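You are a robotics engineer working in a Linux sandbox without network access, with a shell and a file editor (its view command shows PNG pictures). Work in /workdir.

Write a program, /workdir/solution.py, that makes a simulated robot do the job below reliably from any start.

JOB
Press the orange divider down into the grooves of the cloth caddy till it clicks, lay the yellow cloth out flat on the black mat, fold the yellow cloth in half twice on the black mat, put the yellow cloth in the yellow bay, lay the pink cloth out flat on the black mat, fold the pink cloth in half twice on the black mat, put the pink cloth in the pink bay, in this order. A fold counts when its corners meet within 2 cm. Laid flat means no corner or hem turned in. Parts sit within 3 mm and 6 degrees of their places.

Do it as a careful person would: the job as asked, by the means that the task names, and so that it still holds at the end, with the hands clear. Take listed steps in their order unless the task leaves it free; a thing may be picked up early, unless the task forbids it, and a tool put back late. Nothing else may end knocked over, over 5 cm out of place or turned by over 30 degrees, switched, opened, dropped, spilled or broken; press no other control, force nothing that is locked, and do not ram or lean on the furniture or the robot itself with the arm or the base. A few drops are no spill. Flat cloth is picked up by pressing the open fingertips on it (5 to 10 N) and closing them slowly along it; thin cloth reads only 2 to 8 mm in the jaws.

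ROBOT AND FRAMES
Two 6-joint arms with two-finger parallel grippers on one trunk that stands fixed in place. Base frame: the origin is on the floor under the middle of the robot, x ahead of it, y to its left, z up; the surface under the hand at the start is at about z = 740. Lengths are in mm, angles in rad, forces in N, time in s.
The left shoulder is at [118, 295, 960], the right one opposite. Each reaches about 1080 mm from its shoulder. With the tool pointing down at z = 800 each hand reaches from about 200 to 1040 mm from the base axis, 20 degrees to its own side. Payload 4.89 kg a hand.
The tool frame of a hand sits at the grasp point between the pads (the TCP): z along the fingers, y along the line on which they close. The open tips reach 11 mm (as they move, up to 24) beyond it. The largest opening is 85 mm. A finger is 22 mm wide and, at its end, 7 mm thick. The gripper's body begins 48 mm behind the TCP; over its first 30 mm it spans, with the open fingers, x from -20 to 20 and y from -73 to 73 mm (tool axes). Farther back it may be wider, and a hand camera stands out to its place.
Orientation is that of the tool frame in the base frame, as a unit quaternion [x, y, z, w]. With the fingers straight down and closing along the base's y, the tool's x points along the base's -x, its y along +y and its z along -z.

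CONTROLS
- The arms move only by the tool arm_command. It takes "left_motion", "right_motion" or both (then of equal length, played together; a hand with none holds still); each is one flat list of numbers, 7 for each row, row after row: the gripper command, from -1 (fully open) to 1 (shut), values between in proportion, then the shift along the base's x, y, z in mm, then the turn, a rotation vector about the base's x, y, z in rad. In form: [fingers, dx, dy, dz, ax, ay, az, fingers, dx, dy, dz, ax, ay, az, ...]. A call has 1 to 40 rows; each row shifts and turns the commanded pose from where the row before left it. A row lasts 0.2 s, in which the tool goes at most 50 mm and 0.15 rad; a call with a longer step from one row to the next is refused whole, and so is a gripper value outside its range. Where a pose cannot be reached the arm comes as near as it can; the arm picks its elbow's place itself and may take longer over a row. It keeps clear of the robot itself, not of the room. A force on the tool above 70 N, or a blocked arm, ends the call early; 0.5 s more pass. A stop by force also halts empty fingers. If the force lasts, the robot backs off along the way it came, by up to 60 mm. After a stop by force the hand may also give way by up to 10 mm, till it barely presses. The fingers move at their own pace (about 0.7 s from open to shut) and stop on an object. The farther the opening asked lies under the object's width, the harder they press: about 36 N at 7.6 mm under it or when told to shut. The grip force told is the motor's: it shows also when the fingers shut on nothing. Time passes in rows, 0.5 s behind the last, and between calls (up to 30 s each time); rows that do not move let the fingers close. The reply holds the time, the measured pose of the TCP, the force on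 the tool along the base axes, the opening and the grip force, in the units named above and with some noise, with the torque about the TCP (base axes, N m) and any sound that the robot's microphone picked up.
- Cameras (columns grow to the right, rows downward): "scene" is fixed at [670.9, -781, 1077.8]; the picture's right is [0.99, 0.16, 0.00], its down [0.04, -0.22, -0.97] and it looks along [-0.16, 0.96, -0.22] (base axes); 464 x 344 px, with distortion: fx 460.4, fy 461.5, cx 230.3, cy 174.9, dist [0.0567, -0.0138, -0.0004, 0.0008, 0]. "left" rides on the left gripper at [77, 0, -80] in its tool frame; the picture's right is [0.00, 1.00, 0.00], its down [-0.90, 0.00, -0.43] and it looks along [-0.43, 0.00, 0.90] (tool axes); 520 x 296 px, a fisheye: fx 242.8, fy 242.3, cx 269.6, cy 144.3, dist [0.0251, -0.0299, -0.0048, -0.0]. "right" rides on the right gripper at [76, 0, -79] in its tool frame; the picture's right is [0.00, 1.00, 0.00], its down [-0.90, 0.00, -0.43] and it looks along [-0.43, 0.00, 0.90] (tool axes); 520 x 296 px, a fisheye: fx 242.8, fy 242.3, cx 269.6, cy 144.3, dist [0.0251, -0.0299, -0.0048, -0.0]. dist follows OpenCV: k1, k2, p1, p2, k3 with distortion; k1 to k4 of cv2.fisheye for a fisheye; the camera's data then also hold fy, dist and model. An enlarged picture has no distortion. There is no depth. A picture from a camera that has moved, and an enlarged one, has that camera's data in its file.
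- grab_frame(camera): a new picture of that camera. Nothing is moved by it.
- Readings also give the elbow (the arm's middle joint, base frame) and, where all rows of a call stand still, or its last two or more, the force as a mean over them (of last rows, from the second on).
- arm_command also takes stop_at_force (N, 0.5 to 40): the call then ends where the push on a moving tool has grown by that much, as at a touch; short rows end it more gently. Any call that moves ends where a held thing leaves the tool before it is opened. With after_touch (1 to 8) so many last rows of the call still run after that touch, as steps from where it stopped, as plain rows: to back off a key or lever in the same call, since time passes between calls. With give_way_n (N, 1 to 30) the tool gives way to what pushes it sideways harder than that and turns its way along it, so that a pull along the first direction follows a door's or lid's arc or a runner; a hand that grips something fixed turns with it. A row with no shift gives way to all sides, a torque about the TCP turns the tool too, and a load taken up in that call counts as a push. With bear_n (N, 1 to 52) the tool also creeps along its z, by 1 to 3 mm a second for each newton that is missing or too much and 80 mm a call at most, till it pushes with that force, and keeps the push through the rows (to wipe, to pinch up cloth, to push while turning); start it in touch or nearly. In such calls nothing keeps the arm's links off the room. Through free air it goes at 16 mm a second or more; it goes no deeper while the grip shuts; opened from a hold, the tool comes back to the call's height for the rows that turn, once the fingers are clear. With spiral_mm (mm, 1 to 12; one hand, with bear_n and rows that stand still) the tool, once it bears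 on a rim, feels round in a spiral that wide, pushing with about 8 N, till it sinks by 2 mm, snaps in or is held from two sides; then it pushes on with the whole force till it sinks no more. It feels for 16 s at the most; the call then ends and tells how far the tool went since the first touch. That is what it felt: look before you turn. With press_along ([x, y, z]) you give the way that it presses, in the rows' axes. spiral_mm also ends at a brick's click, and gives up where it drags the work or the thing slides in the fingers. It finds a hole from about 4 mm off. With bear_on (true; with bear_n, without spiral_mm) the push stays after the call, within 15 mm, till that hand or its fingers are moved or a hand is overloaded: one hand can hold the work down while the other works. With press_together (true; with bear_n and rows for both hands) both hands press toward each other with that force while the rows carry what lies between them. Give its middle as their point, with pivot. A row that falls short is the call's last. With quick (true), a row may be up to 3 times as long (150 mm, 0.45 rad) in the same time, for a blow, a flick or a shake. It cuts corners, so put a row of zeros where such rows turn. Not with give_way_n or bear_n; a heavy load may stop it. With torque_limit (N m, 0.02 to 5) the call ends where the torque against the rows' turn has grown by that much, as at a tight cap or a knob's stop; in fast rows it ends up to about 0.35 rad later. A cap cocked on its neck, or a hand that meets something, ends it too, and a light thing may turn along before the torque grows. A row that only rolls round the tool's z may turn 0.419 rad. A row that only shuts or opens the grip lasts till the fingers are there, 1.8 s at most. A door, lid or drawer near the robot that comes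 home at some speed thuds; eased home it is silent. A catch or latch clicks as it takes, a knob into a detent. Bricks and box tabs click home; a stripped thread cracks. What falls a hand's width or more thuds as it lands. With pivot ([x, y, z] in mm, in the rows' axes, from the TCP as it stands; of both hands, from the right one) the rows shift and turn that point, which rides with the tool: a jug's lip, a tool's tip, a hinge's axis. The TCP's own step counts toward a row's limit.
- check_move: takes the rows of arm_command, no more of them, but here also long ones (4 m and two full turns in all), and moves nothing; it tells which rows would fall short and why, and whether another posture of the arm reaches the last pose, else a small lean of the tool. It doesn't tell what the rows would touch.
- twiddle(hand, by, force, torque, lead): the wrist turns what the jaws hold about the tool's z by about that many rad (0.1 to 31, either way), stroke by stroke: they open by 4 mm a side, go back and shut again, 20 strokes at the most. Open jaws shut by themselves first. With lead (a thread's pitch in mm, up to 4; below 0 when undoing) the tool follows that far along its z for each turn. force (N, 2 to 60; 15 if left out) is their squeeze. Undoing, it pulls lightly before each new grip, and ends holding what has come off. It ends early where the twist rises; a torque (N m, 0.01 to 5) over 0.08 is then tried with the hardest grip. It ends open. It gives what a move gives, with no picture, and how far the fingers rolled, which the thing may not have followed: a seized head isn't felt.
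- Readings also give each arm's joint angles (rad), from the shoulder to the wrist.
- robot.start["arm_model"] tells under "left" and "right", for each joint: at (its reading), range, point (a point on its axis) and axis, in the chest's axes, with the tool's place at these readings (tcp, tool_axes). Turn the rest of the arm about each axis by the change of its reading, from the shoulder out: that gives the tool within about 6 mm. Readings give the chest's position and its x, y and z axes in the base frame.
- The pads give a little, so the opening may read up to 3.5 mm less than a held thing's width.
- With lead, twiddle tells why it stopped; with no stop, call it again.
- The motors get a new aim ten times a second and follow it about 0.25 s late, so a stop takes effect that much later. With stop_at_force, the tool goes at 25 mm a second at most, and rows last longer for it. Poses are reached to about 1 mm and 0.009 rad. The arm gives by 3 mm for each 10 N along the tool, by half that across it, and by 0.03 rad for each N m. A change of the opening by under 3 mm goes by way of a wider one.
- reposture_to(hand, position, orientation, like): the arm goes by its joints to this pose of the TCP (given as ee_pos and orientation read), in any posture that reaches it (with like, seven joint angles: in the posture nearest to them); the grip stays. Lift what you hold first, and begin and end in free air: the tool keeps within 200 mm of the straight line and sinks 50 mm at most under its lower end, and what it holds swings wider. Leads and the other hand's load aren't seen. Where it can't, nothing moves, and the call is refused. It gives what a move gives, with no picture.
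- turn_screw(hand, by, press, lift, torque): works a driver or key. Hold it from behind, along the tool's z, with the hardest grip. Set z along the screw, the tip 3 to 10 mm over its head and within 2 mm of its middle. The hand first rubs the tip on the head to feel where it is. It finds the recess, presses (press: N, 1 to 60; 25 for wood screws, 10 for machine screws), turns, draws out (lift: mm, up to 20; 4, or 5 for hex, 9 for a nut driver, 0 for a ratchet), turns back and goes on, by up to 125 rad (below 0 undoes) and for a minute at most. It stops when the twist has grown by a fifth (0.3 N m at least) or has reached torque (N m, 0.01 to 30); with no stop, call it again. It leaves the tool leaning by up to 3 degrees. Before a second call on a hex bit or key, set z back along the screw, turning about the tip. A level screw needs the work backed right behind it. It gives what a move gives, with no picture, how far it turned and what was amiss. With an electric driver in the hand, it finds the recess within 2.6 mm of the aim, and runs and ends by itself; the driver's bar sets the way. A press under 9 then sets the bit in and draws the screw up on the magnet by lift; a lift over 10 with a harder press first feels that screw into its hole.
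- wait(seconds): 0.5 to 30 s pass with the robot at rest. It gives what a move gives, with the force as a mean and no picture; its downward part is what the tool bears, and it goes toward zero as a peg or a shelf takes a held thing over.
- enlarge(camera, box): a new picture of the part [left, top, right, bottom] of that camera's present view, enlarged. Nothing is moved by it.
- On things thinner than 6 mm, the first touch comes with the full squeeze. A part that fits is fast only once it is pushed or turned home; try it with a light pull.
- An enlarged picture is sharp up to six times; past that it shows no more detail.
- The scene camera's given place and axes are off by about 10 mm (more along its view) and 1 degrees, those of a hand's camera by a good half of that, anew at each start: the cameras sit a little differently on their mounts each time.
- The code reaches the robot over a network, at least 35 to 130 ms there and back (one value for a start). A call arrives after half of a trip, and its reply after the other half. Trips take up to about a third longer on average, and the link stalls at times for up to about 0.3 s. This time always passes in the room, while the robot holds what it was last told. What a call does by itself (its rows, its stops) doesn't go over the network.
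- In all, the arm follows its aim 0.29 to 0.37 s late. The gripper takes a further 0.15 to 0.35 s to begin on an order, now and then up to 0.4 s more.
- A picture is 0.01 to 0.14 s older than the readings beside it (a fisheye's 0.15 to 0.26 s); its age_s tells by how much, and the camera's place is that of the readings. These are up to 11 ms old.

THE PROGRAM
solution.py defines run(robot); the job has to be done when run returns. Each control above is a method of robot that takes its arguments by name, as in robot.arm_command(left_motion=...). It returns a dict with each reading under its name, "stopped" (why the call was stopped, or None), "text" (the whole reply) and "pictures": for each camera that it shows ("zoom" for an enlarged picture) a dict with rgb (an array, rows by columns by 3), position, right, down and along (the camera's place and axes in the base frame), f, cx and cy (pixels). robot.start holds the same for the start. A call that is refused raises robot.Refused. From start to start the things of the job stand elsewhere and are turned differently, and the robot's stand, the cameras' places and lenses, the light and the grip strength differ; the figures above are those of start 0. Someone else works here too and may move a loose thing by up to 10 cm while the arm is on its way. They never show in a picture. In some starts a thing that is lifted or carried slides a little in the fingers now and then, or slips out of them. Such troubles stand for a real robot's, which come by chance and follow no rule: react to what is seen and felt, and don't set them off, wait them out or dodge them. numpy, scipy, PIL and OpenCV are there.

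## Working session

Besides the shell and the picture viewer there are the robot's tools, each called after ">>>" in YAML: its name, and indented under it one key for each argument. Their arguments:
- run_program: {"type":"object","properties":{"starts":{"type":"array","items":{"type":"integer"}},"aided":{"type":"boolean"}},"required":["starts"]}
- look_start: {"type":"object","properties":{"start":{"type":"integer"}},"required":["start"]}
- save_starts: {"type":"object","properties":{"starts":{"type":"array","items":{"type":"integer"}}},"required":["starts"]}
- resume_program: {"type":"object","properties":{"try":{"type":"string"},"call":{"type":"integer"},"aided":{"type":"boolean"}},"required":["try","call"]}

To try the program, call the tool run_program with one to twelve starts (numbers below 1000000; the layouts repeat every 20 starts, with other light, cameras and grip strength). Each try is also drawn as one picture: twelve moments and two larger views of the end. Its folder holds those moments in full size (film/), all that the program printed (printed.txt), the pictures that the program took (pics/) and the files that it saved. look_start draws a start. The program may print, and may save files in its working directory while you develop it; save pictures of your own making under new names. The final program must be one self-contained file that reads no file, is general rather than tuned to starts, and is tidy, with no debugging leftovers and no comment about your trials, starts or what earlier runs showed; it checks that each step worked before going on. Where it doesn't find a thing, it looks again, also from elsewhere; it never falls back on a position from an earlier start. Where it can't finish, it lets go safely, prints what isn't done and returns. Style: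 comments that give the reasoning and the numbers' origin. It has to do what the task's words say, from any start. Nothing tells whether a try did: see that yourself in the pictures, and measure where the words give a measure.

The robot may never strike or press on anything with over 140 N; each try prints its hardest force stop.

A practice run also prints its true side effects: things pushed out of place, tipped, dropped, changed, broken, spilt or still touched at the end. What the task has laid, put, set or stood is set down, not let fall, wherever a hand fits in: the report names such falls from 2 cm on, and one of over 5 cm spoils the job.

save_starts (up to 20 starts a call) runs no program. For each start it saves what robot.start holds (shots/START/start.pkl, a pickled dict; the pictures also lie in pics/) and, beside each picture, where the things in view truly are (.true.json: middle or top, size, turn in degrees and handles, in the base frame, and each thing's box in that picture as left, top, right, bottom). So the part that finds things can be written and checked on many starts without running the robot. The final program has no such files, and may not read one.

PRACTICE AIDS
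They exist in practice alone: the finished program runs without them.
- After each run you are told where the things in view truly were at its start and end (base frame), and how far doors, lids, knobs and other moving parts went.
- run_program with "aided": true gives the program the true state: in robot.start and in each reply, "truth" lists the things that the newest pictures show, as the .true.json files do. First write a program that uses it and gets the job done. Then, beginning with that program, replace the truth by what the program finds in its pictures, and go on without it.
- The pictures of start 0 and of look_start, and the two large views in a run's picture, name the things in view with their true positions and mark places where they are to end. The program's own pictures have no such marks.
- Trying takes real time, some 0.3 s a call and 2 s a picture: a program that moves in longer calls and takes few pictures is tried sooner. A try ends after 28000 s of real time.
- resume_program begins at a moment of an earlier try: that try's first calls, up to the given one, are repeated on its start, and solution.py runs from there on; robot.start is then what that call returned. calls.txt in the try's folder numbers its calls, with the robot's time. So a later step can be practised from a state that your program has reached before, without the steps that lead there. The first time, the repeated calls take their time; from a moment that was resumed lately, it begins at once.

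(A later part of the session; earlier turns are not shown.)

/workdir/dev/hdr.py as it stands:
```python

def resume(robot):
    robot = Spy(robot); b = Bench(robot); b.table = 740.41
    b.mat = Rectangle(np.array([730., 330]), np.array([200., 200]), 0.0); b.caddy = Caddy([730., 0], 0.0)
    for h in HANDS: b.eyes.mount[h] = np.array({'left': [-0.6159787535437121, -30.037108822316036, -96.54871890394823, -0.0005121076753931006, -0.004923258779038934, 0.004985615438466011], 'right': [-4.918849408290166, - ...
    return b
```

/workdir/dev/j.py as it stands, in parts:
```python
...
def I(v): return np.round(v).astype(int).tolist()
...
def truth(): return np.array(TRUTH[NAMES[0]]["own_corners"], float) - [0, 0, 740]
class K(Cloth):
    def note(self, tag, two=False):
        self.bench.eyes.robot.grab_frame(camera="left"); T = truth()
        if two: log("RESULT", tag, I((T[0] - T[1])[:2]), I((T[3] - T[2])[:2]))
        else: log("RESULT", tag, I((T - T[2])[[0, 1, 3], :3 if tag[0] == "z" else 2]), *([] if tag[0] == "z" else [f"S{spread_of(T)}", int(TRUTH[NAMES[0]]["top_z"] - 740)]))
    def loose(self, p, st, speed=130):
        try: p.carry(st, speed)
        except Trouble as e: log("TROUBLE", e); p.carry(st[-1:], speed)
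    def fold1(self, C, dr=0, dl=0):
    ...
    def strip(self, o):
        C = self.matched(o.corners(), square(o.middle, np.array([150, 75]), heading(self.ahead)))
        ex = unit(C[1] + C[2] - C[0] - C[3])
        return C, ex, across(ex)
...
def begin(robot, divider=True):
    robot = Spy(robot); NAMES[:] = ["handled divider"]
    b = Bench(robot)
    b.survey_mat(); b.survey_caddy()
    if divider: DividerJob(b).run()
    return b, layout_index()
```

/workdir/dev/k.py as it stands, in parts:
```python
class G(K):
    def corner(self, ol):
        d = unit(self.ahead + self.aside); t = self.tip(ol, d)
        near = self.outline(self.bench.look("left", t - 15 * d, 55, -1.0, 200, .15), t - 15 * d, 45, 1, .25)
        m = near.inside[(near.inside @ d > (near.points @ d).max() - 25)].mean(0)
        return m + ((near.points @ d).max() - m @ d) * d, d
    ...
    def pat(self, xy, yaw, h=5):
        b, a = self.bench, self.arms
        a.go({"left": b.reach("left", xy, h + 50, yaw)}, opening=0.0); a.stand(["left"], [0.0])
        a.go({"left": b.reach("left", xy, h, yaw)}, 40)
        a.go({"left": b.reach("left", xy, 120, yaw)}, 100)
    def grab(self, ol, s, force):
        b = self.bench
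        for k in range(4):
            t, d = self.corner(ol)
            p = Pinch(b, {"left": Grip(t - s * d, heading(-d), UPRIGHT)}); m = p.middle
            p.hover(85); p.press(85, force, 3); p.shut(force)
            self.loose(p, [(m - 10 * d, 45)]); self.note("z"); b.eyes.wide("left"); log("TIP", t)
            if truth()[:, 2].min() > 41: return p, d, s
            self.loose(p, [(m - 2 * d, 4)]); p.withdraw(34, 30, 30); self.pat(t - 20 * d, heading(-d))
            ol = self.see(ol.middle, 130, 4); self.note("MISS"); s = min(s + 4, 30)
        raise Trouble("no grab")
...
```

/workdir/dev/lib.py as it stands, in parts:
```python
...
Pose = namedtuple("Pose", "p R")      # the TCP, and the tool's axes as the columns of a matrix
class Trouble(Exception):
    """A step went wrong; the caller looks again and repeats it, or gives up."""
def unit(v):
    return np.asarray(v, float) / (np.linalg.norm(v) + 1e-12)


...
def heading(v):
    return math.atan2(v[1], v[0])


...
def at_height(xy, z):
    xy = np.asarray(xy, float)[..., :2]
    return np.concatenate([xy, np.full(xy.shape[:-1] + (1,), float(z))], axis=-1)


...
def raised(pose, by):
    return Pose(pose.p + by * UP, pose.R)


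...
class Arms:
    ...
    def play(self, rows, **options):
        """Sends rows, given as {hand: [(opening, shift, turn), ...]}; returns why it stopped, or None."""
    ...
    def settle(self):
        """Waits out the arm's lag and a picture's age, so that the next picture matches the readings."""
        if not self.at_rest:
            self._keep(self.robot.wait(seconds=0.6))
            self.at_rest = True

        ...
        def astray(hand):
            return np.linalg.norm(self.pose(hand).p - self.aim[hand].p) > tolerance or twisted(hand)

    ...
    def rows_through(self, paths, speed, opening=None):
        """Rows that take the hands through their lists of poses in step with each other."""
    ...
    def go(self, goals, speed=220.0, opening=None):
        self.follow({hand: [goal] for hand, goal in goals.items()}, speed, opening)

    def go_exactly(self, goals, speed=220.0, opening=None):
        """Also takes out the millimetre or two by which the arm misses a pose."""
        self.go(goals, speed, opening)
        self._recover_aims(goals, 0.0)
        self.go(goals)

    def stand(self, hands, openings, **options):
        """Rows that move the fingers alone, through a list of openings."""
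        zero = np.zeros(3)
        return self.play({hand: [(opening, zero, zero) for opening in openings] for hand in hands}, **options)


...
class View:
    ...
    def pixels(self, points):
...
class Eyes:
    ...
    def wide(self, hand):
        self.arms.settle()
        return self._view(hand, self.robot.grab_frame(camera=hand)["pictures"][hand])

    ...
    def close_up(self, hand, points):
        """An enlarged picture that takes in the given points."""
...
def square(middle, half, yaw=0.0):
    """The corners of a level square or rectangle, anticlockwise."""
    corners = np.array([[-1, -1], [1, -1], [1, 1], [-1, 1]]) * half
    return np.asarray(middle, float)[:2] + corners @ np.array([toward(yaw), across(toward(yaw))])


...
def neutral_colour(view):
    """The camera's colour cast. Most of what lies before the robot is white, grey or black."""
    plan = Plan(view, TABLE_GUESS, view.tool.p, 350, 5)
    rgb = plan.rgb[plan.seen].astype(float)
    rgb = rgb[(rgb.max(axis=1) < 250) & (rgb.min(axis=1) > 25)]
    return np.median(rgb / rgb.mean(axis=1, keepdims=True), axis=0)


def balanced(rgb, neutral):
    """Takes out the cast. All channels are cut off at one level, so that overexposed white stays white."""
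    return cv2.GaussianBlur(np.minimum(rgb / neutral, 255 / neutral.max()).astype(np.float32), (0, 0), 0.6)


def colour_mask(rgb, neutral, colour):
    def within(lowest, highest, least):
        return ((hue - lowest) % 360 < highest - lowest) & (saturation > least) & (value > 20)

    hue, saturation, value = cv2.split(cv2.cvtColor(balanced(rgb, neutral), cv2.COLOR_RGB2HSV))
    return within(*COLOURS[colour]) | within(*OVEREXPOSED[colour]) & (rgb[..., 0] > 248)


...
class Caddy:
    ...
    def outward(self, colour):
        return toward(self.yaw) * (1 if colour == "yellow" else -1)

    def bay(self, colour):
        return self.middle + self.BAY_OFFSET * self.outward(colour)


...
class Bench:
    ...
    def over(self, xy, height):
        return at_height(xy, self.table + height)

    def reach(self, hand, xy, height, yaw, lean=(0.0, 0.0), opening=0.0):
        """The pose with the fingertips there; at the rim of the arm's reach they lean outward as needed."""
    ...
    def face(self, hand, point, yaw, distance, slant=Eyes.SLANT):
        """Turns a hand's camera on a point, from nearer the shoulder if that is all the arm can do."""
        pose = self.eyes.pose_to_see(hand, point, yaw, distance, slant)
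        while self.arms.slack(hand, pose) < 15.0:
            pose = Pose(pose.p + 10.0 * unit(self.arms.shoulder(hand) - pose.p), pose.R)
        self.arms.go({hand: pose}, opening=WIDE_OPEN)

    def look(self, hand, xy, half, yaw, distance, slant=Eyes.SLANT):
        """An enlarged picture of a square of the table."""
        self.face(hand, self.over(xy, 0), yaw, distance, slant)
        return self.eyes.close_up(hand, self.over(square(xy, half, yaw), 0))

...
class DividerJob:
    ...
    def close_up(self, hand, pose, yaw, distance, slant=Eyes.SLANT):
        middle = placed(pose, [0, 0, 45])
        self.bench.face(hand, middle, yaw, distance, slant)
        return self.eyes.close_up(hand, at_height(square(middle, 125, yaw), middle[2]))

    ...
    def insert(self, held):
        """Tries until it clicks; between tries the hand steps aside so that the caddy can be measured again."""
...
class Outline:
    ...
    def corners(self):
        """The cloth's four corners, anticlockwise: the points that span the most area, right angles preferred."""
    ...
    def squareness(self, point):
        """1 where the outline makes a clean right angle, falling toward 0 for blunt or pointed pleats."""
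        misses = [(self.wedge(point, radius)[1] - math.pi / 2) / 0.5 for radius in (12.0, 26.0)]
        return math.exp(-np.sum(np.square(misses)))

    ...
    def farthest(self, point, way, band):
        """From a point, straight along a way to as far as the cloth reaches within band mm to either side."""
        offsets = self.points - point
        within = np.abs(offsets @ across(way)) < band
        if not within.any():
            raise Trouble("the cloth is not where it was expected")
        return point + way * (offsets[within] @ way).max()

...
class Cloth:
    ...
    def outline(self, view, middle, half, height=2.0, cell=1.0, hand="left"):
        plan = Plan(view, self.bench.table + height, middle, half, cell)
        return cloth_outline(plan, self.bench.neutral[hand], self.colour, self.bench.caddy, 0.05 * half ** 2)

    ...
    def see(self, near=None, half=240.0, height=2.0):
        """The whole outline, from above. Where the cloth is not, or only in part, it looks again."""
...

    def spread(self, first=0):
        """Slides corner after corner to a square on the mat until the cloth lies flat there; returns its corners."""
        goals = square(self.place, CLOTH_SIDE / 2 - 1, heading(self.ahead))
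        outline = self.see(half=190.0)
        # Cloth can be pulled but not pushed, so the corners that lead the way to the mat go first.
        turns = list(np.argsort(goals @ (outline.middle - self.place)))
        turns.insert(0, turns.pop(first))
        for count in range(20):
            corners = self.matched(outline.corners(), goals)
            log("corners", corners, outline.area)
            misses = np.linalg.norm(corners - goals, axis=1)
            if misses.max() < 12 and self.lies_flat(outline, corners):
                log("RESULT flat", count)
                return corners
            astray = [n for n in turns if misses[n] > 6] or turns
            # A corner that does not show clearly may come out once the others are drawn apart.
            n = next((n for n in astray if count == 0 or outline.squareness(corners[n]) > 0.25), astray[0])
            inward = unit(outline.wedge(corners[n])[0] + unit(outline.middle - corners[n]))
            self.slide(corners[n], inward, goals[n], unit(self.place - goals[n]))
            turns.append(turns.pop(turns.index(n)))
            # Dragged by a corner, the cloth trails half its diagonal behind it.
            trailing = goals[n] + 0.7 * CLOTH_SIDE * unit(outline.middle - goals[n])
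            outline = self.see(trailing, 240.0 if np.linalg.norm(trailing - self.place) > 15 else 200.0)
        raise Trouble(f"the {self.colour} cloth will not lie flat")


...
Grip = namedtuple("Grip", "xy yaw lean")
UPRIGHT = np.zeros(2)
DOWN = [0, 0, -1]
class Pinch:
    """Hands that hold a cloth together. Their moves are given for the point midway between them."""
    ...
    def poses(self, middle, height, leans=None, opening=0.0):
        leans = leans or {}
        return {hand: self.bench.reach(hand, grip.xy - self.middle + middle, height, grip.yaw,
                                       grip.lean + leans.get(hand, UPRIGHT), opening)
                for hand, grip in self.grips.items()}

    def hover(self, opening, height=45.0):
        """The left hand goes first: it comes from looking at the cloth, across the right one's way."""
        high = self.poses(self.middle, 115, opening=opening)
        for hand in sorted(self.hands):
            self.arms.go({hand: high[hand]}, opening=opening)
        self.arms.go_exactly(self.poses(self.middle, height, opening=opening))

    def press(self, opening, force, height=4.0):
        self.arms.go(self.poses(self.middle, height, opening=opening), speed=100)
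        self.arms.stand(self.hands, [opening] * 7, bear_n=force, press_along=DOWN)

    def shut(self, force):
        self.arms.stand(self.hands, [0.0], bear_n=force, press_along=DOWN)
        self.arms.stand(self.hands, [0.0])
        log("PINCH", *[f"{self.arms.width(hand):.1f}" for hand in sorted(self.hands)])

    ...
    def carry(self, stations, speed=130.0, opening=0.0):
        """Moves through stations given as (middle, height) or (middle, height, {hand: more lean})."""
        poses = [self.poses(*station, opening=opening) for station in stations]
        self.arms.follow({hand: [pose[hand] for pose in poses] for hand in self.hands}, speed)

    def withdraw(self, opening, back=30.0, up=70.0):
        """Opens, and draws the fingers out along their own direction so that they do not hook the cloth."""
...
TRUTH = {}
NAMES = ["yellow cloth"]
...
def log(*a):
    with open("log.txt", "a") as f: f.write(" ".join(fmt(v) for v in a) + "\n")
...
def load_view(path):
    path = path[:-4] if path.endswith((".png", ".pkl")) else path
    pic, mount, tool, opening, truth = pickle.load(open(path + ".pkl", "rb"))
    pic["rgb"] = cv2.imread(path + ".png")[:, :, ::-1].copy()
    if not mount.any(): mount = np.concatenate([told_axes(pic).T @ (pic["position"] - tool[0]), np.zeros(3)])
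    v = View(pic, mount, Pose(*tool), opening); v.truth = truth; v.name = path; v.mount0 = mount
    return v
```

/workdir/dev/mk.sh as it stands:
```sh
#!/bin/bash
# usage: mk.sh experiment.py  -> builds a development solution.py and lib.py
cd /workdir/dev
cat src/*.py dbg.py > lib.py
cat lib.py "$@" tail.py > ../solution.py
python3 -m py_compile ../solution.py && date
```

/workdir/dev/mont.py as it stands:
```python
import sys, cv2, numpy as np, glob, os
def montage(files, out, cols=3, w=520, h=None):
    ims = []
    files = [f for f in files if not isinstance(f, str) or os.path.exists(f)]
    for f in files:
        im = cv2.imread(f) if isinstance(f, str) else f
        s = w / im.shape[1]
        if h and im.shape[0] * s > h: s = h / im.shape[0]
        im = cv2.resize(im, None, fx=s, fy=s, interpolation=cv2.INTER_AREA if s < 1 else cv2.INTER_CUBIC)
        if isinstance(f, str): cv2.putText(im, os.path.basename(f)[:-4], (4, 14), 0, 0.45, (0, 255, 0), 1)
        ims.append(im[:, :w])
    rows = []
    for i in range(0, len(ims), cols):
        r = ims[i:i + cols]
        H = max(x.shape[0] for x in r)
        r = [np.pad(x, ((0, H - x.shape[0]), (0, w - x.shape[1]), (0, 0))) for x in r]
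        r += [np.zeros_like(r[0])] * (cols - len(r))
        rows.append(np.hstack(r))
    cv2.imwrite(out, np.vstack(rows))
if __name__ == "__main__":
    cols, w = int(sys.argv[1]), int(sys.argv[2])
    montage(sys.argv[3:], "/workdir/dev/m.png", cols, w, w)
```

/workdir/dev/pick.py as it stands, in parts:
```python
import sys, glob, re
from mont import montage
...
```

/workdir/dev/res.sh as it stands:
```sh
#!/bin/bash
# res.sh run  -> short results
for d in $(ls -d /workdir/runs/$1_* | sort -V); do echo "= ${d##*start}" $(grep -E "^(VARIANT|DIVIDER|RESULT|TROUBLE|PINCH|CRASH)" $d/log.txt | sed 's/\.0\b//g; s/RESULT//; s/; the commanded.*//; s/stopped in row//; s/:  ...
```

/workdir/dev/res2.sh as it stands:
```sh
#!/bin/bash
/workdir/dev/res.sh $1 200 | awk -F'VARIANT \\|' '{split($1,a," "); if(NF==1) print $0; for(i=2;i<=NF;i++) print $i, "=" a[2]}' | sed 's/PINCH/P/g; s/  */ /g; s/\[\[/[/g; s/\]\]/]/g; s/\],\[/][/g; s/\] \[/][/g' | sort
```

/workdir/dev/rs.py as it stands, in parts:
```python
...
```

```bash
cd /workdir/dev; cat > e22.py <<'E'
def run(robot):
    b = resume(robot); f = G(b, "yellow"); a = b.arms; d = unit([1, 1])
    def now():
        a.settle(); b.eyes.robot.grab_frame(camera="left"); return truth()
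    T = now()
    for kind, s, force, moves in [("slide", 20, 1.5, [(0, 10), (0, -10), (10, 0), (-10, 0)]), ("slide", 20, 7, [(0, 10), (0, -10), (10, 0), (-10, 0)]),
                                  ("slide", 65, 3, [(-10, -10), (10, 10), (0, -14), (0, 14)]), ("pinch", 35, 7, [(0, 12), (0, -12), (-12, 0), (12, 0)])]:
        for mv in moves:
            mv = np.array(mv, float); xy = T[3, :2] - s * d
            p = Pinch(b, {"left": Grip(xy, heading(-d), UPRIGHT)}); w = 0.0 if kind == "slide" else 32.0
            a.go_exactly(p.poses(xy, 45, opening=w), opening=w); p.press(w, force, 6)
            if kind == "slide":
                a.play(a.rows_through({"left": [Pose(a.aim["left"].p + at_height(mv, 0), a.aim["left"].R)]}, 25), bear_n=force)
                a.go({"left": raised(a.aim["left"], 50)}, 80)
            else:
                p.shut(force); f.loose(p, [(xy, 16), (xy + mv, 16), (xy + mv, 5)], 50); p.withdraw(32, 25, 25)
            N = now(); log("RESULT", kind, s, force, I(mv), "->", I((N - T)[:, :2]), "z", I(N[:, 2])); T = N
E
./mk.sh hdr.py j.py k.py e22.py
```

```text
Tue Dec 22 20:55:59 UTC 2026
```

>>> resume_program:
  try: "025_start144"
  call: 191
  aided: true

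```text
start 144: the program ran to its end; ended at 543 s after 202 calls; force stops 0; side effects: none; picture: runs/029_start144/film.png
truly, at the start (base frame, mm): handled divider middle [726.0, -195.0, 788.0], turned -13.0 degrees; yellow cloth middle [630.0, 671.0, 755.0], its own corners [[554.0, 775.0, 747.0], [554.0, 568.0, 744.0], [705.0, 582.0, 741.0], [712.0, 776.0, 741.0]], 36% lying open; black mat top [730.0, 330.0, 740.0], turned 90.0 degrees; yellow bay top [828.0, 0.0, 744.0], turned 90.0 degrees; pink cloth middle [831.0, 671.0, 754.0], its own corners [[723.0, 769.0, 743.0], [744.0, 578.0, 741.0], [887.0, 573.0, 741.0], [900.0, 764.0, 741.0]], 37% lying open; pink bay top [632.0, 0.0, 744.0], turned 90.0 degrees; cloth caddy middle [730.0, 0.0, 760.0], turned -90.0 degrees
truly, at the end (base frame, mm): handled divider middle [732.0, 1.0, 789.0], turned 90.0 degrees; yellow cloth middle [665.0, 274.0, 745.0], its own corners [[711.0, 364.0, 741.0], [720.0, 358.0, 741.0], [719.0, 364.0, 743.0], [695.0, 366.0, 746.0]], 28% lying open; black mat top [730.0, 330.0, 740.0], turned 90.0 degrees; yellow bay top [830.0, 1.0, 744.0], turned 90.0 degrees; pink cloth middle [832.0, 666.0, 754.0], its own corners [[723.0, 773.0, 743.0], [764.0, 544.0, 741.0], [890.0, 573.0, 741.0], [900.0, 764.0, 741.0]], 40% lying open; pink bay top [634.0, 1.0, 744.0], turned 90.0 degrees; silicone spacer middle [380.0, -305.0, 749.0], turned -90.0 degrees; silicone spacer middle [392.0, -355.0, 749.0], turned -90.0 degrees; carriage plate middle [540.0, -370.0, 762.0], turned -90.0 degrees; silicone spacer middle [380.0, -405.0, 749.0], turned -90.0 degrees; cloth caddy middle [732.0, 1.0, 760.0], turned -90.0 degrees; silicone spacer middle [392.0, -455.0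, 749.0], turned -90.0 degrees; divider stand middle [726.0, -194.0, 751.0], turned -13.0 degrees; belt clamp middle [380.0, -530.0, 749.0], turned -96.0 degrees
```

```bash
cd /workdir/dev; grep -E "RESULT|CRASH" ../runs/029_start144/log.txt | sed 's/RESULT //; s/, /,/g'; for s in 160 166; do grep "^corners" ../runs/028_start$s/log.txt | sed 's/\.[0-9]*//g; s/, /,/g; s/corners//' | sed -n '3,9p;19,20p'; done; python3 pick.py 028 4 300 160,166 "corners:0:4" "corners:0:5" "corners:0:8" "corners:0:19"
```

```text
slide 20 1.50 [0,10] -> [[-1,10],[0,10],[0,10],[-1,10]] z [1,1,2,7]
slide 20 1.50 [0,-10] -> [[2,-9],[1,-8],[1,-9],[2,-9]] z [1,1,2,7]
slide 20 1.50 [10,0] -> [[10,0],[10,-1],[10,-1],[10,0]] z [1,1,2,7]
slide 20 1.50 [-10,0] -> [[-9,0],[-9,1],[-9,1],[-9,0]] z [1,1,2,7]
slide 20 7 [0,10] -> [[1,10],[1,9],[1,9],[0,10]] z [1,1,2,7]
slide 20 7 [0,-10] -> [[2,-9],[2,-9],[2,-9],[3,-9]] z [1,1,2,7]
slide 20 7 [10,0] -> [[10,-1],[10,-1],[10,-1],[10,0]] z [1,1,2,7]
slide 20 7 [-10,0] -> [[-8,1],[-8,1],[-8,1],[-8,0]] z [1,1,2,7]
slide 65 3 [-10,-10] -> [[-10,-8],[-10,-8],[-10,-8],[-10,-8]] z [1,1,2,7]
slide 65 3 [10,10] -> [[10,9],[10,9],[10,9],[10,10]] z [1,1,2,7]
slide 65 3 [0,-14] -> [[0,-13],[0,-13],[0,-13],[0,-14]] z [1,1,2,7]
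slide 65 3 [0,14] -> [[-1,13],[-1,13],[-1,14],[-1,14]] z [1,1,2,7]
pinch 35 7 [0,12] -> [[3,2],[2,3],[0,6],[-5,14]] z [1,1,3,7]
pinch 35 7 [0,-12] -> [[-4,6],[-4,7],[-4,7],[-2,-6]] z [1,1,3,9]
pinch 35 7 [-12,0] -> [[-1,3],[-1,3],[-1,4],[-13,5]] z [1,1,3,7]
pinch 35 7 [12,0] -> [[-8,10],[-7,11],[-7,11],[-9,19]] z [1,1,3,6]
 [[527,197],[815,290],[847,445],[550,495]] 72109
 [[528,197],[817,292],[842,448],[544,469]] 69489
 [[550,147],[821,295],[824,450],[523,443]] 71857
 [[547,163],[835,295],[846,444],[545,461]] 72038
 [[547,164],[835,296],[842,448],[545,457]] 71242
 [[551,147],[839,297],[836,444],[536,446]] 72026
 [[550,156],[840,294],[847,441],[546,454]] 71950
 [[537,161],[837,150],[843,448],[544,450]] 88312
 [[542,156],[842,148],[846,446],[544,450]] 89092
 [[528,199],[822,283],[849,445],[554,497]] 72721
 [[528,199],[824,291],[839,451],[542,468]] 69699
 [[552,150],[826,291],[816,456],[520,446]] 72768
 [[549,169],[839,286],[848,443],[549,468]] 72869
 [[550,169],[839,286],[846,444],[546,460]] 71867
 [[550,150],[835,280],[833,444],[537,448]] 72814
 [[552,161],[839,278],[845,445],[548,459]] 73597
 [[554,147],[828,250],[845,439],[545,448]] 75388
 [[557,151],[831,251],[844,445],[547,449]] 75796
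```

View /workdir/dev/m.png

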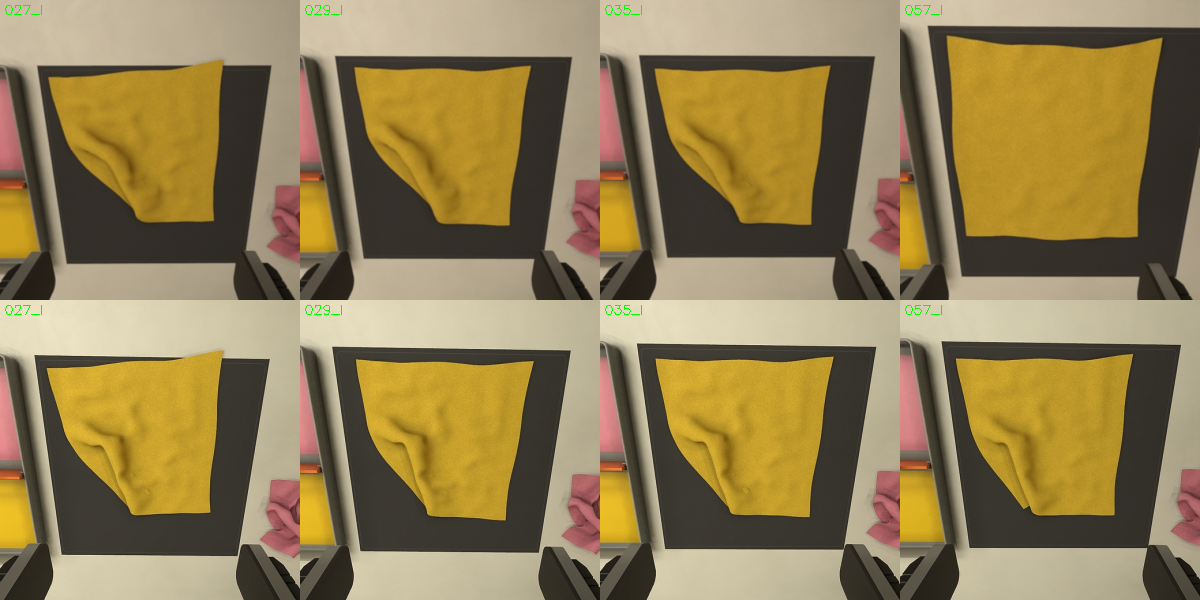

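```bash
cd /workdir/dev; for r in 028 025; do ./res2.sh $r | grep -oE "f1 [^f]* f2 [^S]*S[0-9]+" | grep -v MISS | sed 's/TROUBLE.*lost//'; done; python3 rs.py 025_start144 "RESULT f1" 0;  python3 pick.py 028 4 300 170,163,164 "RESULT f1:0:0" "RESULT f2:0:0" "RESULT bay:0:0" "RESULT bay:0:1"
```

```text
f1 [-2,7][-1,2] P 4.6 3.9 z [-27,23,3][-17,10,2][4,8,9] f2 [-11,10][-5,-5][-9,10] S16
f1 [-3,5][-3,2] P 3.2 5.8 z [-38,19,6][-20,18,0][3,-9,7] f2 [-10,25][-3,15][-5,-3] S28
f1 [-2,8][-1,0] P 5.8 6.2 z [-17,19,3][-7,10,-2][7,2,8] f2 [-8,16][0,5][-3,2] S18
f1 [-2,7][0,1] P 4.4 3.3 z [-34,8,1][-11,4,-3][2,-3,6] f2 [-19,7][-11,-3][-2,5] S20
f1 [-2,8][-3,2] P 3.3 3.2 z [-20,5,5][-15,4,1][0,-14,8] f2 [-11,9][-3,0][-8,-1] S14
f1 [-3,7][-2,1] P 5.2 2.2 z [-40,-2,5][-25,8,0][0,-5,13] f2 [-11,14][-1,2][-9,-1] S17
f1 [-2,5][0,1] P 3.2 2.5 z [-32,10,2][-20,3,-3][2,-6,9] f2 [-10,-2][0,-13][-7,-3] S14
f1 [-3,4][-1,2] P 4.4 1.9 z [-37,0,9][-16,2,-2][-2,-9,16] f2 [-12,2][-2,-3][-10,-7] S12
f1 [-2,6][0,0] P 3.9 3.6 z [-43,12,-5][-19,10,-3][3,6,11] f2 [-14,20][-3,6][-5,4] S24
f1 [-2,5][-1,1] P 2.1 7.2 z [-33,-5,2][-13,-7,-2][1,-20,8] f2 [-14,-16][-4,-32][-2,-8] S32
f1 [-2,8][-2,2] P 3.9 3.6 z [-17,5,2][-14,9,2][1,-10,9] f2 [-10,10][-5,-3][-8,0] S14
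f1 [-4,6][-4,2] P 4.2 2.7 z [-33,16,2][-11,17,-3][3,-1,9] f2 [-10,15][-3,5][-7,-2] S18
f1 [-4,5][-4,3] P 3.5 4.1 z [-17,20,3][-8,10,0][5,-1,8] f2 [-9,15][-3,6][-2,2] S17
f1 [-2,8][-2,1] P 3.1 2.5 z [-29,12,1][-9,9,-1][1,2,8] f2 [-4,4][1,-6][-3,2] S11
f1 [-3,6][-3,3] P 5 3.3 z [-20,22,2][-13,18,-1][10,-8,6] f2 [-2,6][1,-8][-3,-3] S14
f1 [-12,-4][-10,0] P 2.3 2.7 z [-28,-10,4][-1,1,11][9,4,29] f2 [-1,-13][-12,-9][-22,-3] S23
f1 [-22,-28][-18,4] P 2.3 1.4 z [-65,31,33][-52,38,2][-24,-85,-21] f2 [-52,38][-5,20][16,-94] S148
f1 [-2,5][-2,0] P 6.2 5 z [-22,40,-2][-16,36,-8][19,-13,8] f2 [-10,27][-3,18][-1,-6] S34
f1 [-4,4][-5,-8] P 4.7 7.5 z [-35,20,5][-7,17,-1][10,-8,6] f2 [-9,21][-1,7][-2,-4] S26
f1 [-3,6][-2,0] P 3.6 3.9 z [-37,14,6][-13,10,-3][5,-7,8] f2 [-13,16][-2,5][-7,-4] S21
f1 [-9,10][-5,4] P 4 5.2 z [-22,24,7][-11,10,3][5,9,14] f2 [-16,24][-2,2][-9,9] S28
f1 [-2,9][-1,1] P 3.5 3.2 z [-28,14,5][-5,8,-1][1,2,8] f2 [-8,5][-1,-8][-3,1] S14
f1 [-9,4][-2,2] P 3.9 2.1 z [-32,8,5][-26,9,5][8,-5,13] f2 [-9,10][-6,4][-7,0] S13
f1 [-3,8][-3,1] P 4.5 4.3 z [-22,36,-1][-3,32,-3][23,-16,9] f2 [-8,24][-3,13][-4,-3] S27
f1 [-2,7][-1,1] P 3.8 2.1 z [-30,2,6][-25,0,2][1,-19,7] f2 [-11,10][-4,0][-9,-1] S15
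f1 [-9,4][-4,2] P 4.3 2.4 z [-32,-3,2][-11,2,-1][4,-13,9] f2 [-10,7][-1,-2][-7,-3] S12
f1 [-1,8][-1,2] P 3.3 3.9 z [-33,13,-2][-11,13,-1][6,2,8] f2 [-11,18][-2,6][-4,4] S21
f1 [-7,6][-5,2] P 3.4 3.9 z [-40,2,1][-18,4,-1][5,0,8] f2 [-7,16][-1,5][0,1] S17
f1 [-3,6][-2,1] P 3.8 4.5 z [-32,37,-1][-26,33,-5][19,-14,11] f2 [-12,31][-4,23][-4,-7] S39
f1 [-6,11][-22,14] P 3.7 2.5 z [-35,8,6][-13,1,2][1,10,21] f2 [-10,9][-3,-9][-22,12] S28
f1 [-9,6][-4,2] P 5.4 2.6 z [-13,2,4][-11,0,3][2,-18,10] f2 [-10,6][-3,-5][-10,-5] S13
f1 [-2,8][0,2] P 4 2.1 z [-39,-6,4][-17,0,0][-3,-18,8] f2 [-11,7][-2,1][-6,-5] S13
f1 [-2,8][0,1] P 3.7 4.1 z [-35,17,3][-21,11,0][4,-1,3] f2 [-7,11][-3,0][-2,4] S13
f1 [-8,7][-5,0] P 3.1 2 z [-32,15,6][-6,9,1][5,0,11] f2 [-13,12][-4,-7][-9,1] S21
f1 [-10,5][-4,2] P 4.4 4.1 z [-4,16,0][-3,6,3][6,-5,8] f2 [-3,7][-3,-4][-6,1] S11
f1 [-2,7][-1,1] P 3.8 3.5 z [-27,9,1][-6,4,-4][3,-1,5] f2 [-7,1][-1,-8][-5,2] S11
call 160
```

View /workdir/dev/m.png

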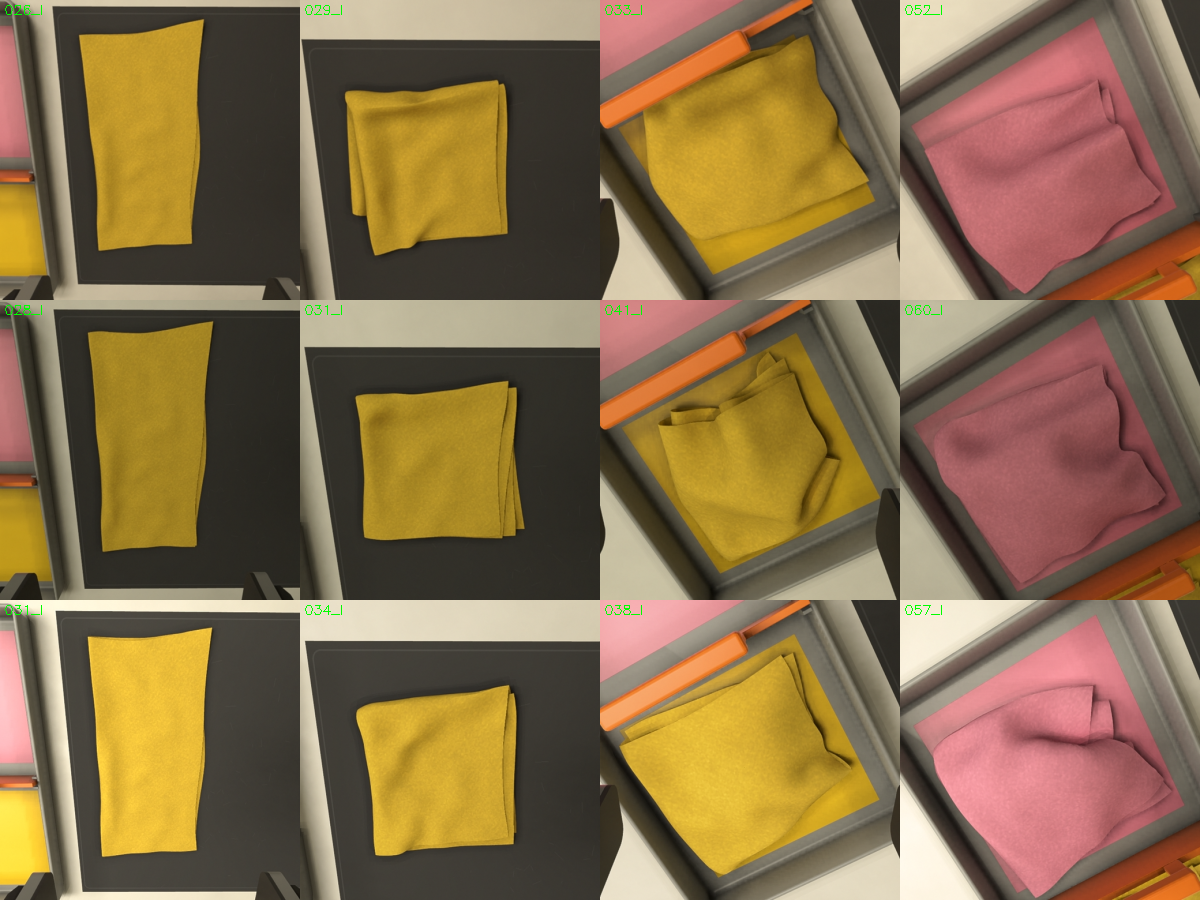

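```bash
cd /workdir/dev; python3 rs.py 025_start144 "RESULT f2" 0; cat > e22.py <<'E'
def run(robot):
    b = resume(robot); f = G(b, "yellow"); a = b.arms
    ol = f.see(np.array([656., 256]), 130, 4)
    for off, yaw in [((45, 0), 0), ((15, 0), 0), ((20, 20), .785), ((0, 40), -Q)]:
        log("VARIANT |", off, yaw)
        m = ol.middle + off
        p = Pinch(b, {"left": Grip(m, yaw, UPRIGHT)})
        p.hover(85); b.face("right", b.over(ol.middle, 30), 1.5, 330, 1.1)
        def peek(): b.eyes.close_up("right", b.over(square(ol.middle, 90), 50))
        p.press(85, 8, 6); p.shut(8); f.note("z"); peek()
        f.loose(p, [(m, 90)], 80); f.note("z"); peek()
        f.loose(p, [(m, 10)], 50)
        a.stand(["left"], [85.0]); p.withdraw(85, 30, 30); f.note("op"); peek()
        f.pat(m, yaw + Q, 8)
        ol = f.see(ol.middle, 130, 4); f.note("pr")
E
./mk.sh hdr.py j.py k.py e22.py
```

```text
call 191
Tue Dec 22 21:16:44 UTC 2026
```

>>> resume_program:
  try: "025_start144"
  call: 191
  aided: true

```text
start 144: the program ran to its end; ended at 508 s after 160 calls; force stops 0; side effects: none; picture: runs/030_start144/film.png
truly, at the start (base frame, mm): handled divider middle [726.0, -195.0, 788.0], turned -13.0 degrees; yellow cloth middle [630.0, 671.0, 755.0], its own corners [[554.0, 775.0, 747.0], [554.0, 568.0, 744.0], [705.0, 582.0, 741.0], [712.0, 776.0, 741.0]], 36% lying open; black mat top [730.0, 330.0, 740.0], turned 90.0 degrees; yellow bay top [828.0, 0.0, 744.0], turned 90.0 degrees; pink cloth middle [831.0, 671.0, 754.0], its own corners [[723.0, 769.0, 743.0], [744.0, 578.0, 741.0], [887.0, 573.0, 741.0], [900.0, 764.0, 741.0]], 37% lying open; pink bay top [632.0, 0.0, 744.0], turned 90.0 degrees; cloth caddy middle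 [730.0, 0.0, 760.0], turned -90.0 degrees
truly, at the end (base frame, mm): handled divider middle [732.0, 1.0, 789.0], turned 90.0 degrees; yellow cloth middle [635.0, 263.0, 757.0], its own corners [[693.0, 254.0, 745.0], [647.0, 299.0, 747.0], [672.0, 327.0, 741.0], [702.0, 330.0, 741.0]], 19% lying open; black mat top [730.0, 330.0, 740.0], turned 90.0 degrees; yellow bay top [830.0, 1.0, 744.0], turned 90.0 degrees; pink cloth middle [832.0, 666.0, 754.0], its own corners [[723.0, 773.0, 743.0], [764.0, 544.0, 741.0], [890.0, 573.0, 741.0], [900.0, 764.0, 741.0]], 40% lying open; pink bay top [634.0, 1.0, 744.0], turned 90.0 degrees; silicone spacer middle [380.0, -305.0, 749.0], turned -90.0 degrees; silicone spacer middle [392.0, -355.0, 749.0], turned -90.0 degrees; carriage plate middle [540.0, -370.0, 762.0], turned -90.0 degrees; silicone spacer middle [380.0, -405.0, 749.0], turned -90.0 degrees; silicone spacer middle [392.0, -455.0, 749.0], turned -90.0 degrees; cloth caddy middle [732.0, 1.0, 760.0], turned -90.0 degrees; divider stand middle [726.0, -194.0, 751.0], turned -13.0 degrees; belt clamp middle [380.0, -530.0, 749.0], turned -96.0 degrees
```

```bash
cd /workdir/dev; ./res.sh 030 | sed 's/VARIANT/\n/g'; python3 mont.py 4 300 $(ls ../runs/030_start144/v/*.png | tail -16)
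```

```text
= 144 
 | (45,0) 0 PINCH 8.2 z [[-9,10,-2],[-3,1,-1],[-15,-4,9]] z [[-10,-5,-19],[-4,-2,-5],[-12,16,14]] op [[-5,-41],[-19,-1],[-7,-1]] S42 37 pr [[-1,-41],[-18,-3],[-1,-3]] S41 31 
 | (15,0) 0 PINCH 9.6 z [[5,-33,10],[-25,-15,0],[-6,5,3]] z [[11,-25,23],[-21,-20,1],[2,3,1]] op [[6,-34],[-24,-19],[0,4]] S42 50 pr [[9,-37],[-25,-27],[19,7]] S55 38 
 | (20,20) 0.79 PINCH 8.3 z [[14,-27,-24],[-11,-33,-15],[29,6,11]] z [[6,-25,-36],[-10,-34,-12],[30,6,11]] op [[15,-48],[-19,-31],[23,7]] S58 49 pr [[16,-51],[-20,-20],[29,10]] S62 41 
 | (0,40) -1.57 PINCH 5.5 z [[35,-52,3],[0,-26,15],[34,-2,-2]] z [[29,-63,-73],[0,-27,15],[12,-2,-29]] op [[21,-73],[-23,-28],[32,-1]] S75 47 pr [[21,-73],[-25,-28],[30,3]] S76 44
```

View /workdir/dev/m.png

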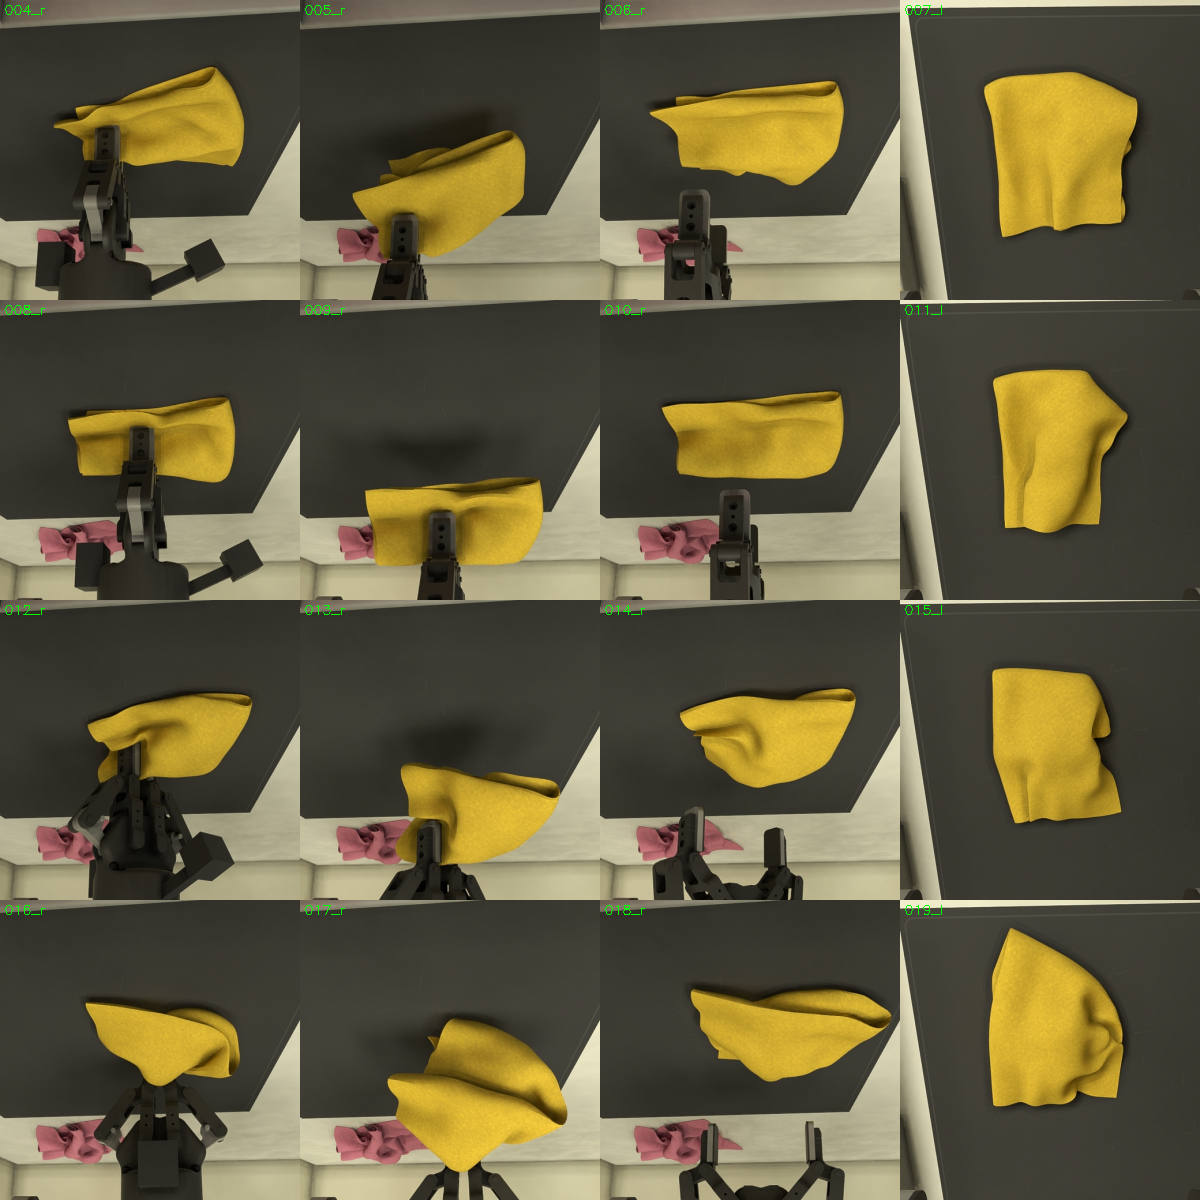

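```bash
cd /workdir/dev; python3 - <<'E'
p='src/g_spread.py'; s=open(p).read()
s=s.replace("def spread(self, first=0):","def spread(self):")
s=s.replace('''        # Cloth can be pulled but not pushed, so the corners that lead the way to the mat go first.
        turns = list(np.argsort(goals @ (outline.middle - self.place)))
        turns.insert(0, turns.pop(first))
        for count in range(20):''','''        # Cloth can be pulled but not pushed, so the two corners that lead the way go first, the nearer one before.
        turns = list(np.argsort(goals @ (outline.middle - self.place)))
        turns[:2] = sorted(turns[:2], key=lambda n: goals[n] @ self.ahead)
        for count in range(30):''')
s=s.replace('''            # A corner that does not show clearly may come out once the others are drawn apart.
            n = next((n for n in astray if count == 0 or outline.squareness(corners[n]) > 0.25), astray[0])''','''            # A corner that does not show clearly waits out the first round: the others may draw it out.
            clear = [n for n in astray if outline.squareness(corners[n]) > 0.25]
            n = clear[0] if clear and count in (1, 2) else astray[0]''')
open(p,'w').write(s)
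s=open('k.py').read()
s=s[:s.index("    def grab(")]+'''    def wide2(self, ol, w, two):
        a = self.arms
        C, ex, ey = self.strip(ol)
        c, o = ol.farthest((C[0] + C[1]) / 2, -ey, 25), ol.farthest((C[2] + C[3]) / 2, ey, 25)
        if two: g = {"left": Grip(o - 22 * ey, heading(-ey), -.4 * ey), "right": Grip(c + 38 * ey, heading(ey), .25 * ey)}
        else: g = {"left": Grip((c + o) / 2, heading(-ey), UPRIGHT)}
        p = Pinch(self.bench, g)
        p.hover(w, 30); p.press(w, 7); p.shut(7); m = p.middle; k = (w - 40) / 2
        P = lambda d, h: (m + d * ex, h)
        self.loose(p, [P(0, 80 - k), P(32, 165 - k), P(97 - k, 165 - k)]); self.note("z")
        self.loose(p, [P(42 - k, 125 - k), P(-70, 26), P(-110, 10)], 100)
        a.stand(p.hands, [30]); p.carry([P(-110, 8), P(-150 - k, 8)], 40, 30); p.withdraw(30)
        ol = self.see(m - 60 * ex, 130, 4); self.note("f2")
        return ol
    def iron(self, xy, d, floor, pitch, w):
        b, a = self.bench, self.arms
        P = lambda h, w=0: b.reach("left", xy, floor + h, heading(-d), pitch * d, w)
        a.go({"left": P(55)}, opening=0.0); a.stand(["left"], [0.0]); a.go({"left": P(4)}, 40)
        if w:
            a.stand(["left"], [0.0] * 4, bear_n=2, press_along=DOWN)
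            a.stand(["left"], list(np.linspace(10, w, 5)), bear_n=2, press_along=DOWN)
        a.go({"left": P(125, w)}, 100)
    def grab(self, ol, s, pitch):
        b = self.bench
        for k in range(3):
            t, d = self.corner(ol)
            p = Pinch(b, {"left": Grip(t - s * d, heading(-d), pitch * d)}); m = p.middle
            p.hover(85); p.press(85, 10, 3); p.shut(10)
            self.loose(p, [(m - 10 * d, 45)]); self.note("z"); b.eyes.wide("left"); log("TIP", t)
            if truth()[:, 2].min() > 41: return p, d, s
            self.loose(p, [(m - 2 * d, 4)]); p.withdraw(40, 30, 30); self.iron(t - 24 * d, d, 0, pitch, 50)
            ol = self.see(ol.middle, 130, 4); self.note("MISS"); s = min(s + 5, 30)
        raise Trouble("no grab")
    def bay1(self, ol, s, w, pitch=.35):
        b, a, cad = self.bench, self.arms, self.bench.caddy
        p, d, s = self.grab(ol, s, pitch); m = p.middle
        self.loose(p, [(m - 45 * d, 120), (m - 110 * d, 205), (m - 130 * d, 260)])
        c = cad.bay(self.colour); e = unit(self.aside - cad.outward(self.colour))
        q = Pinch(b, {"left": Grip(c, heading(-e), pitch * e)}); a1 = 72
        self.loose(q, [(c - 60 * e + 250 * self.aside, 260), (c - 60 * e, 260), (c - 60 * e, 180)])
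        self.loose(q, [(c - 45 * e, 140), (c - 5 * e, 90), (c + 35 * e, 45), (c + a1 * e, 8)], 80)
        q.withdraw(36, 35, 30); self.note("op")
        self.iron(c + (a1 + s - 26) * e, e, 4, pitch, w)
        b.look("left", c, 110, -.5, 300, .05); self.note("bay"); log("RESULT", I(np.array(TRUTH["cloth caddy"]["centre"][:2]) - [730, 0]))
        b.look("left", c + 85 * e, 55, -.5, 200, .05)
'''
open('k.py','w').write(s)
E
cat > e21.py <<'E'
def run(robot):
    b, k = begin(robot)
    for n, colour in enumerate(("yellow", "pink")):
        NAMES[:] = [colour + " cloth"]
        w = (60, 85)[k % 2]; two = k // 2 % 2; s = (15, 22, 22)[k // 4]; iw = (50, 50, 0)[k // 4]
        log("VARIANT |", f"h{two + 1} w{w} s{s} i{iw}", colour[0])
        f = G(b, colour)
        ol = f.wide2(f.fold1(f.spread()), w, two)
        f.bay1(ol, s, iw)
E
./mk.sh j.py k.py e21.py; grep -B3 -m2 fit_divider ../runs/028_start147/log.txt | grep -E "view|fit"; cat > t10.py <<'E'
from lib import *
d='../runs/028_start147/v/'
n=neutral_colour(load_view(d+'002_r')); ims=[]
for k in ('014_r','015_r'):
    v=load_view(d+k); m=colour_mask(v.rgb,n,'orange'); ims+=[v.rgb[:,:,::-1], np.dstack([m*255]*3).astype(np.uint8)]
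    for z in (20,60,85,92):
        u=v.pixels(np.array([612,-170,740.+z])).astype(int); print(v.rgb[u[1],u[0]], cv2.cvtColor(balanced(v.rgb,n),cv2.COLOR_RGB2HSV)[u[1],u[0]].round(2))
from mont import montage
montage(ims,'m.png',4,250)
E
python3 t10.py
```

```text
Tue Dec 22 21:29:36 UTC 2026
    view v/017_r
fit_divider [600.4, -193.6, 0.3] 14.99
    view v/022_r
fit_divider [612.0, -169.6, 0.0] 7.85
[255 220 122] [ 46.78   0.43 236.04]
[255 220 119] [ 47.43   0.45 236.03]
[255 221 118] [ 48.77   0.45 235.93]
[255 219 116] [ 48.05   0.45 235.98]
[219 123  62] [ 23.22   0.62 207.15]
[247 185 126] [ 28.77   0.37 226.56]
[255 208 106] [ 43.     0.51 233.89]
[255 213 108] [ 45.87   0.48 235.7 ]
```

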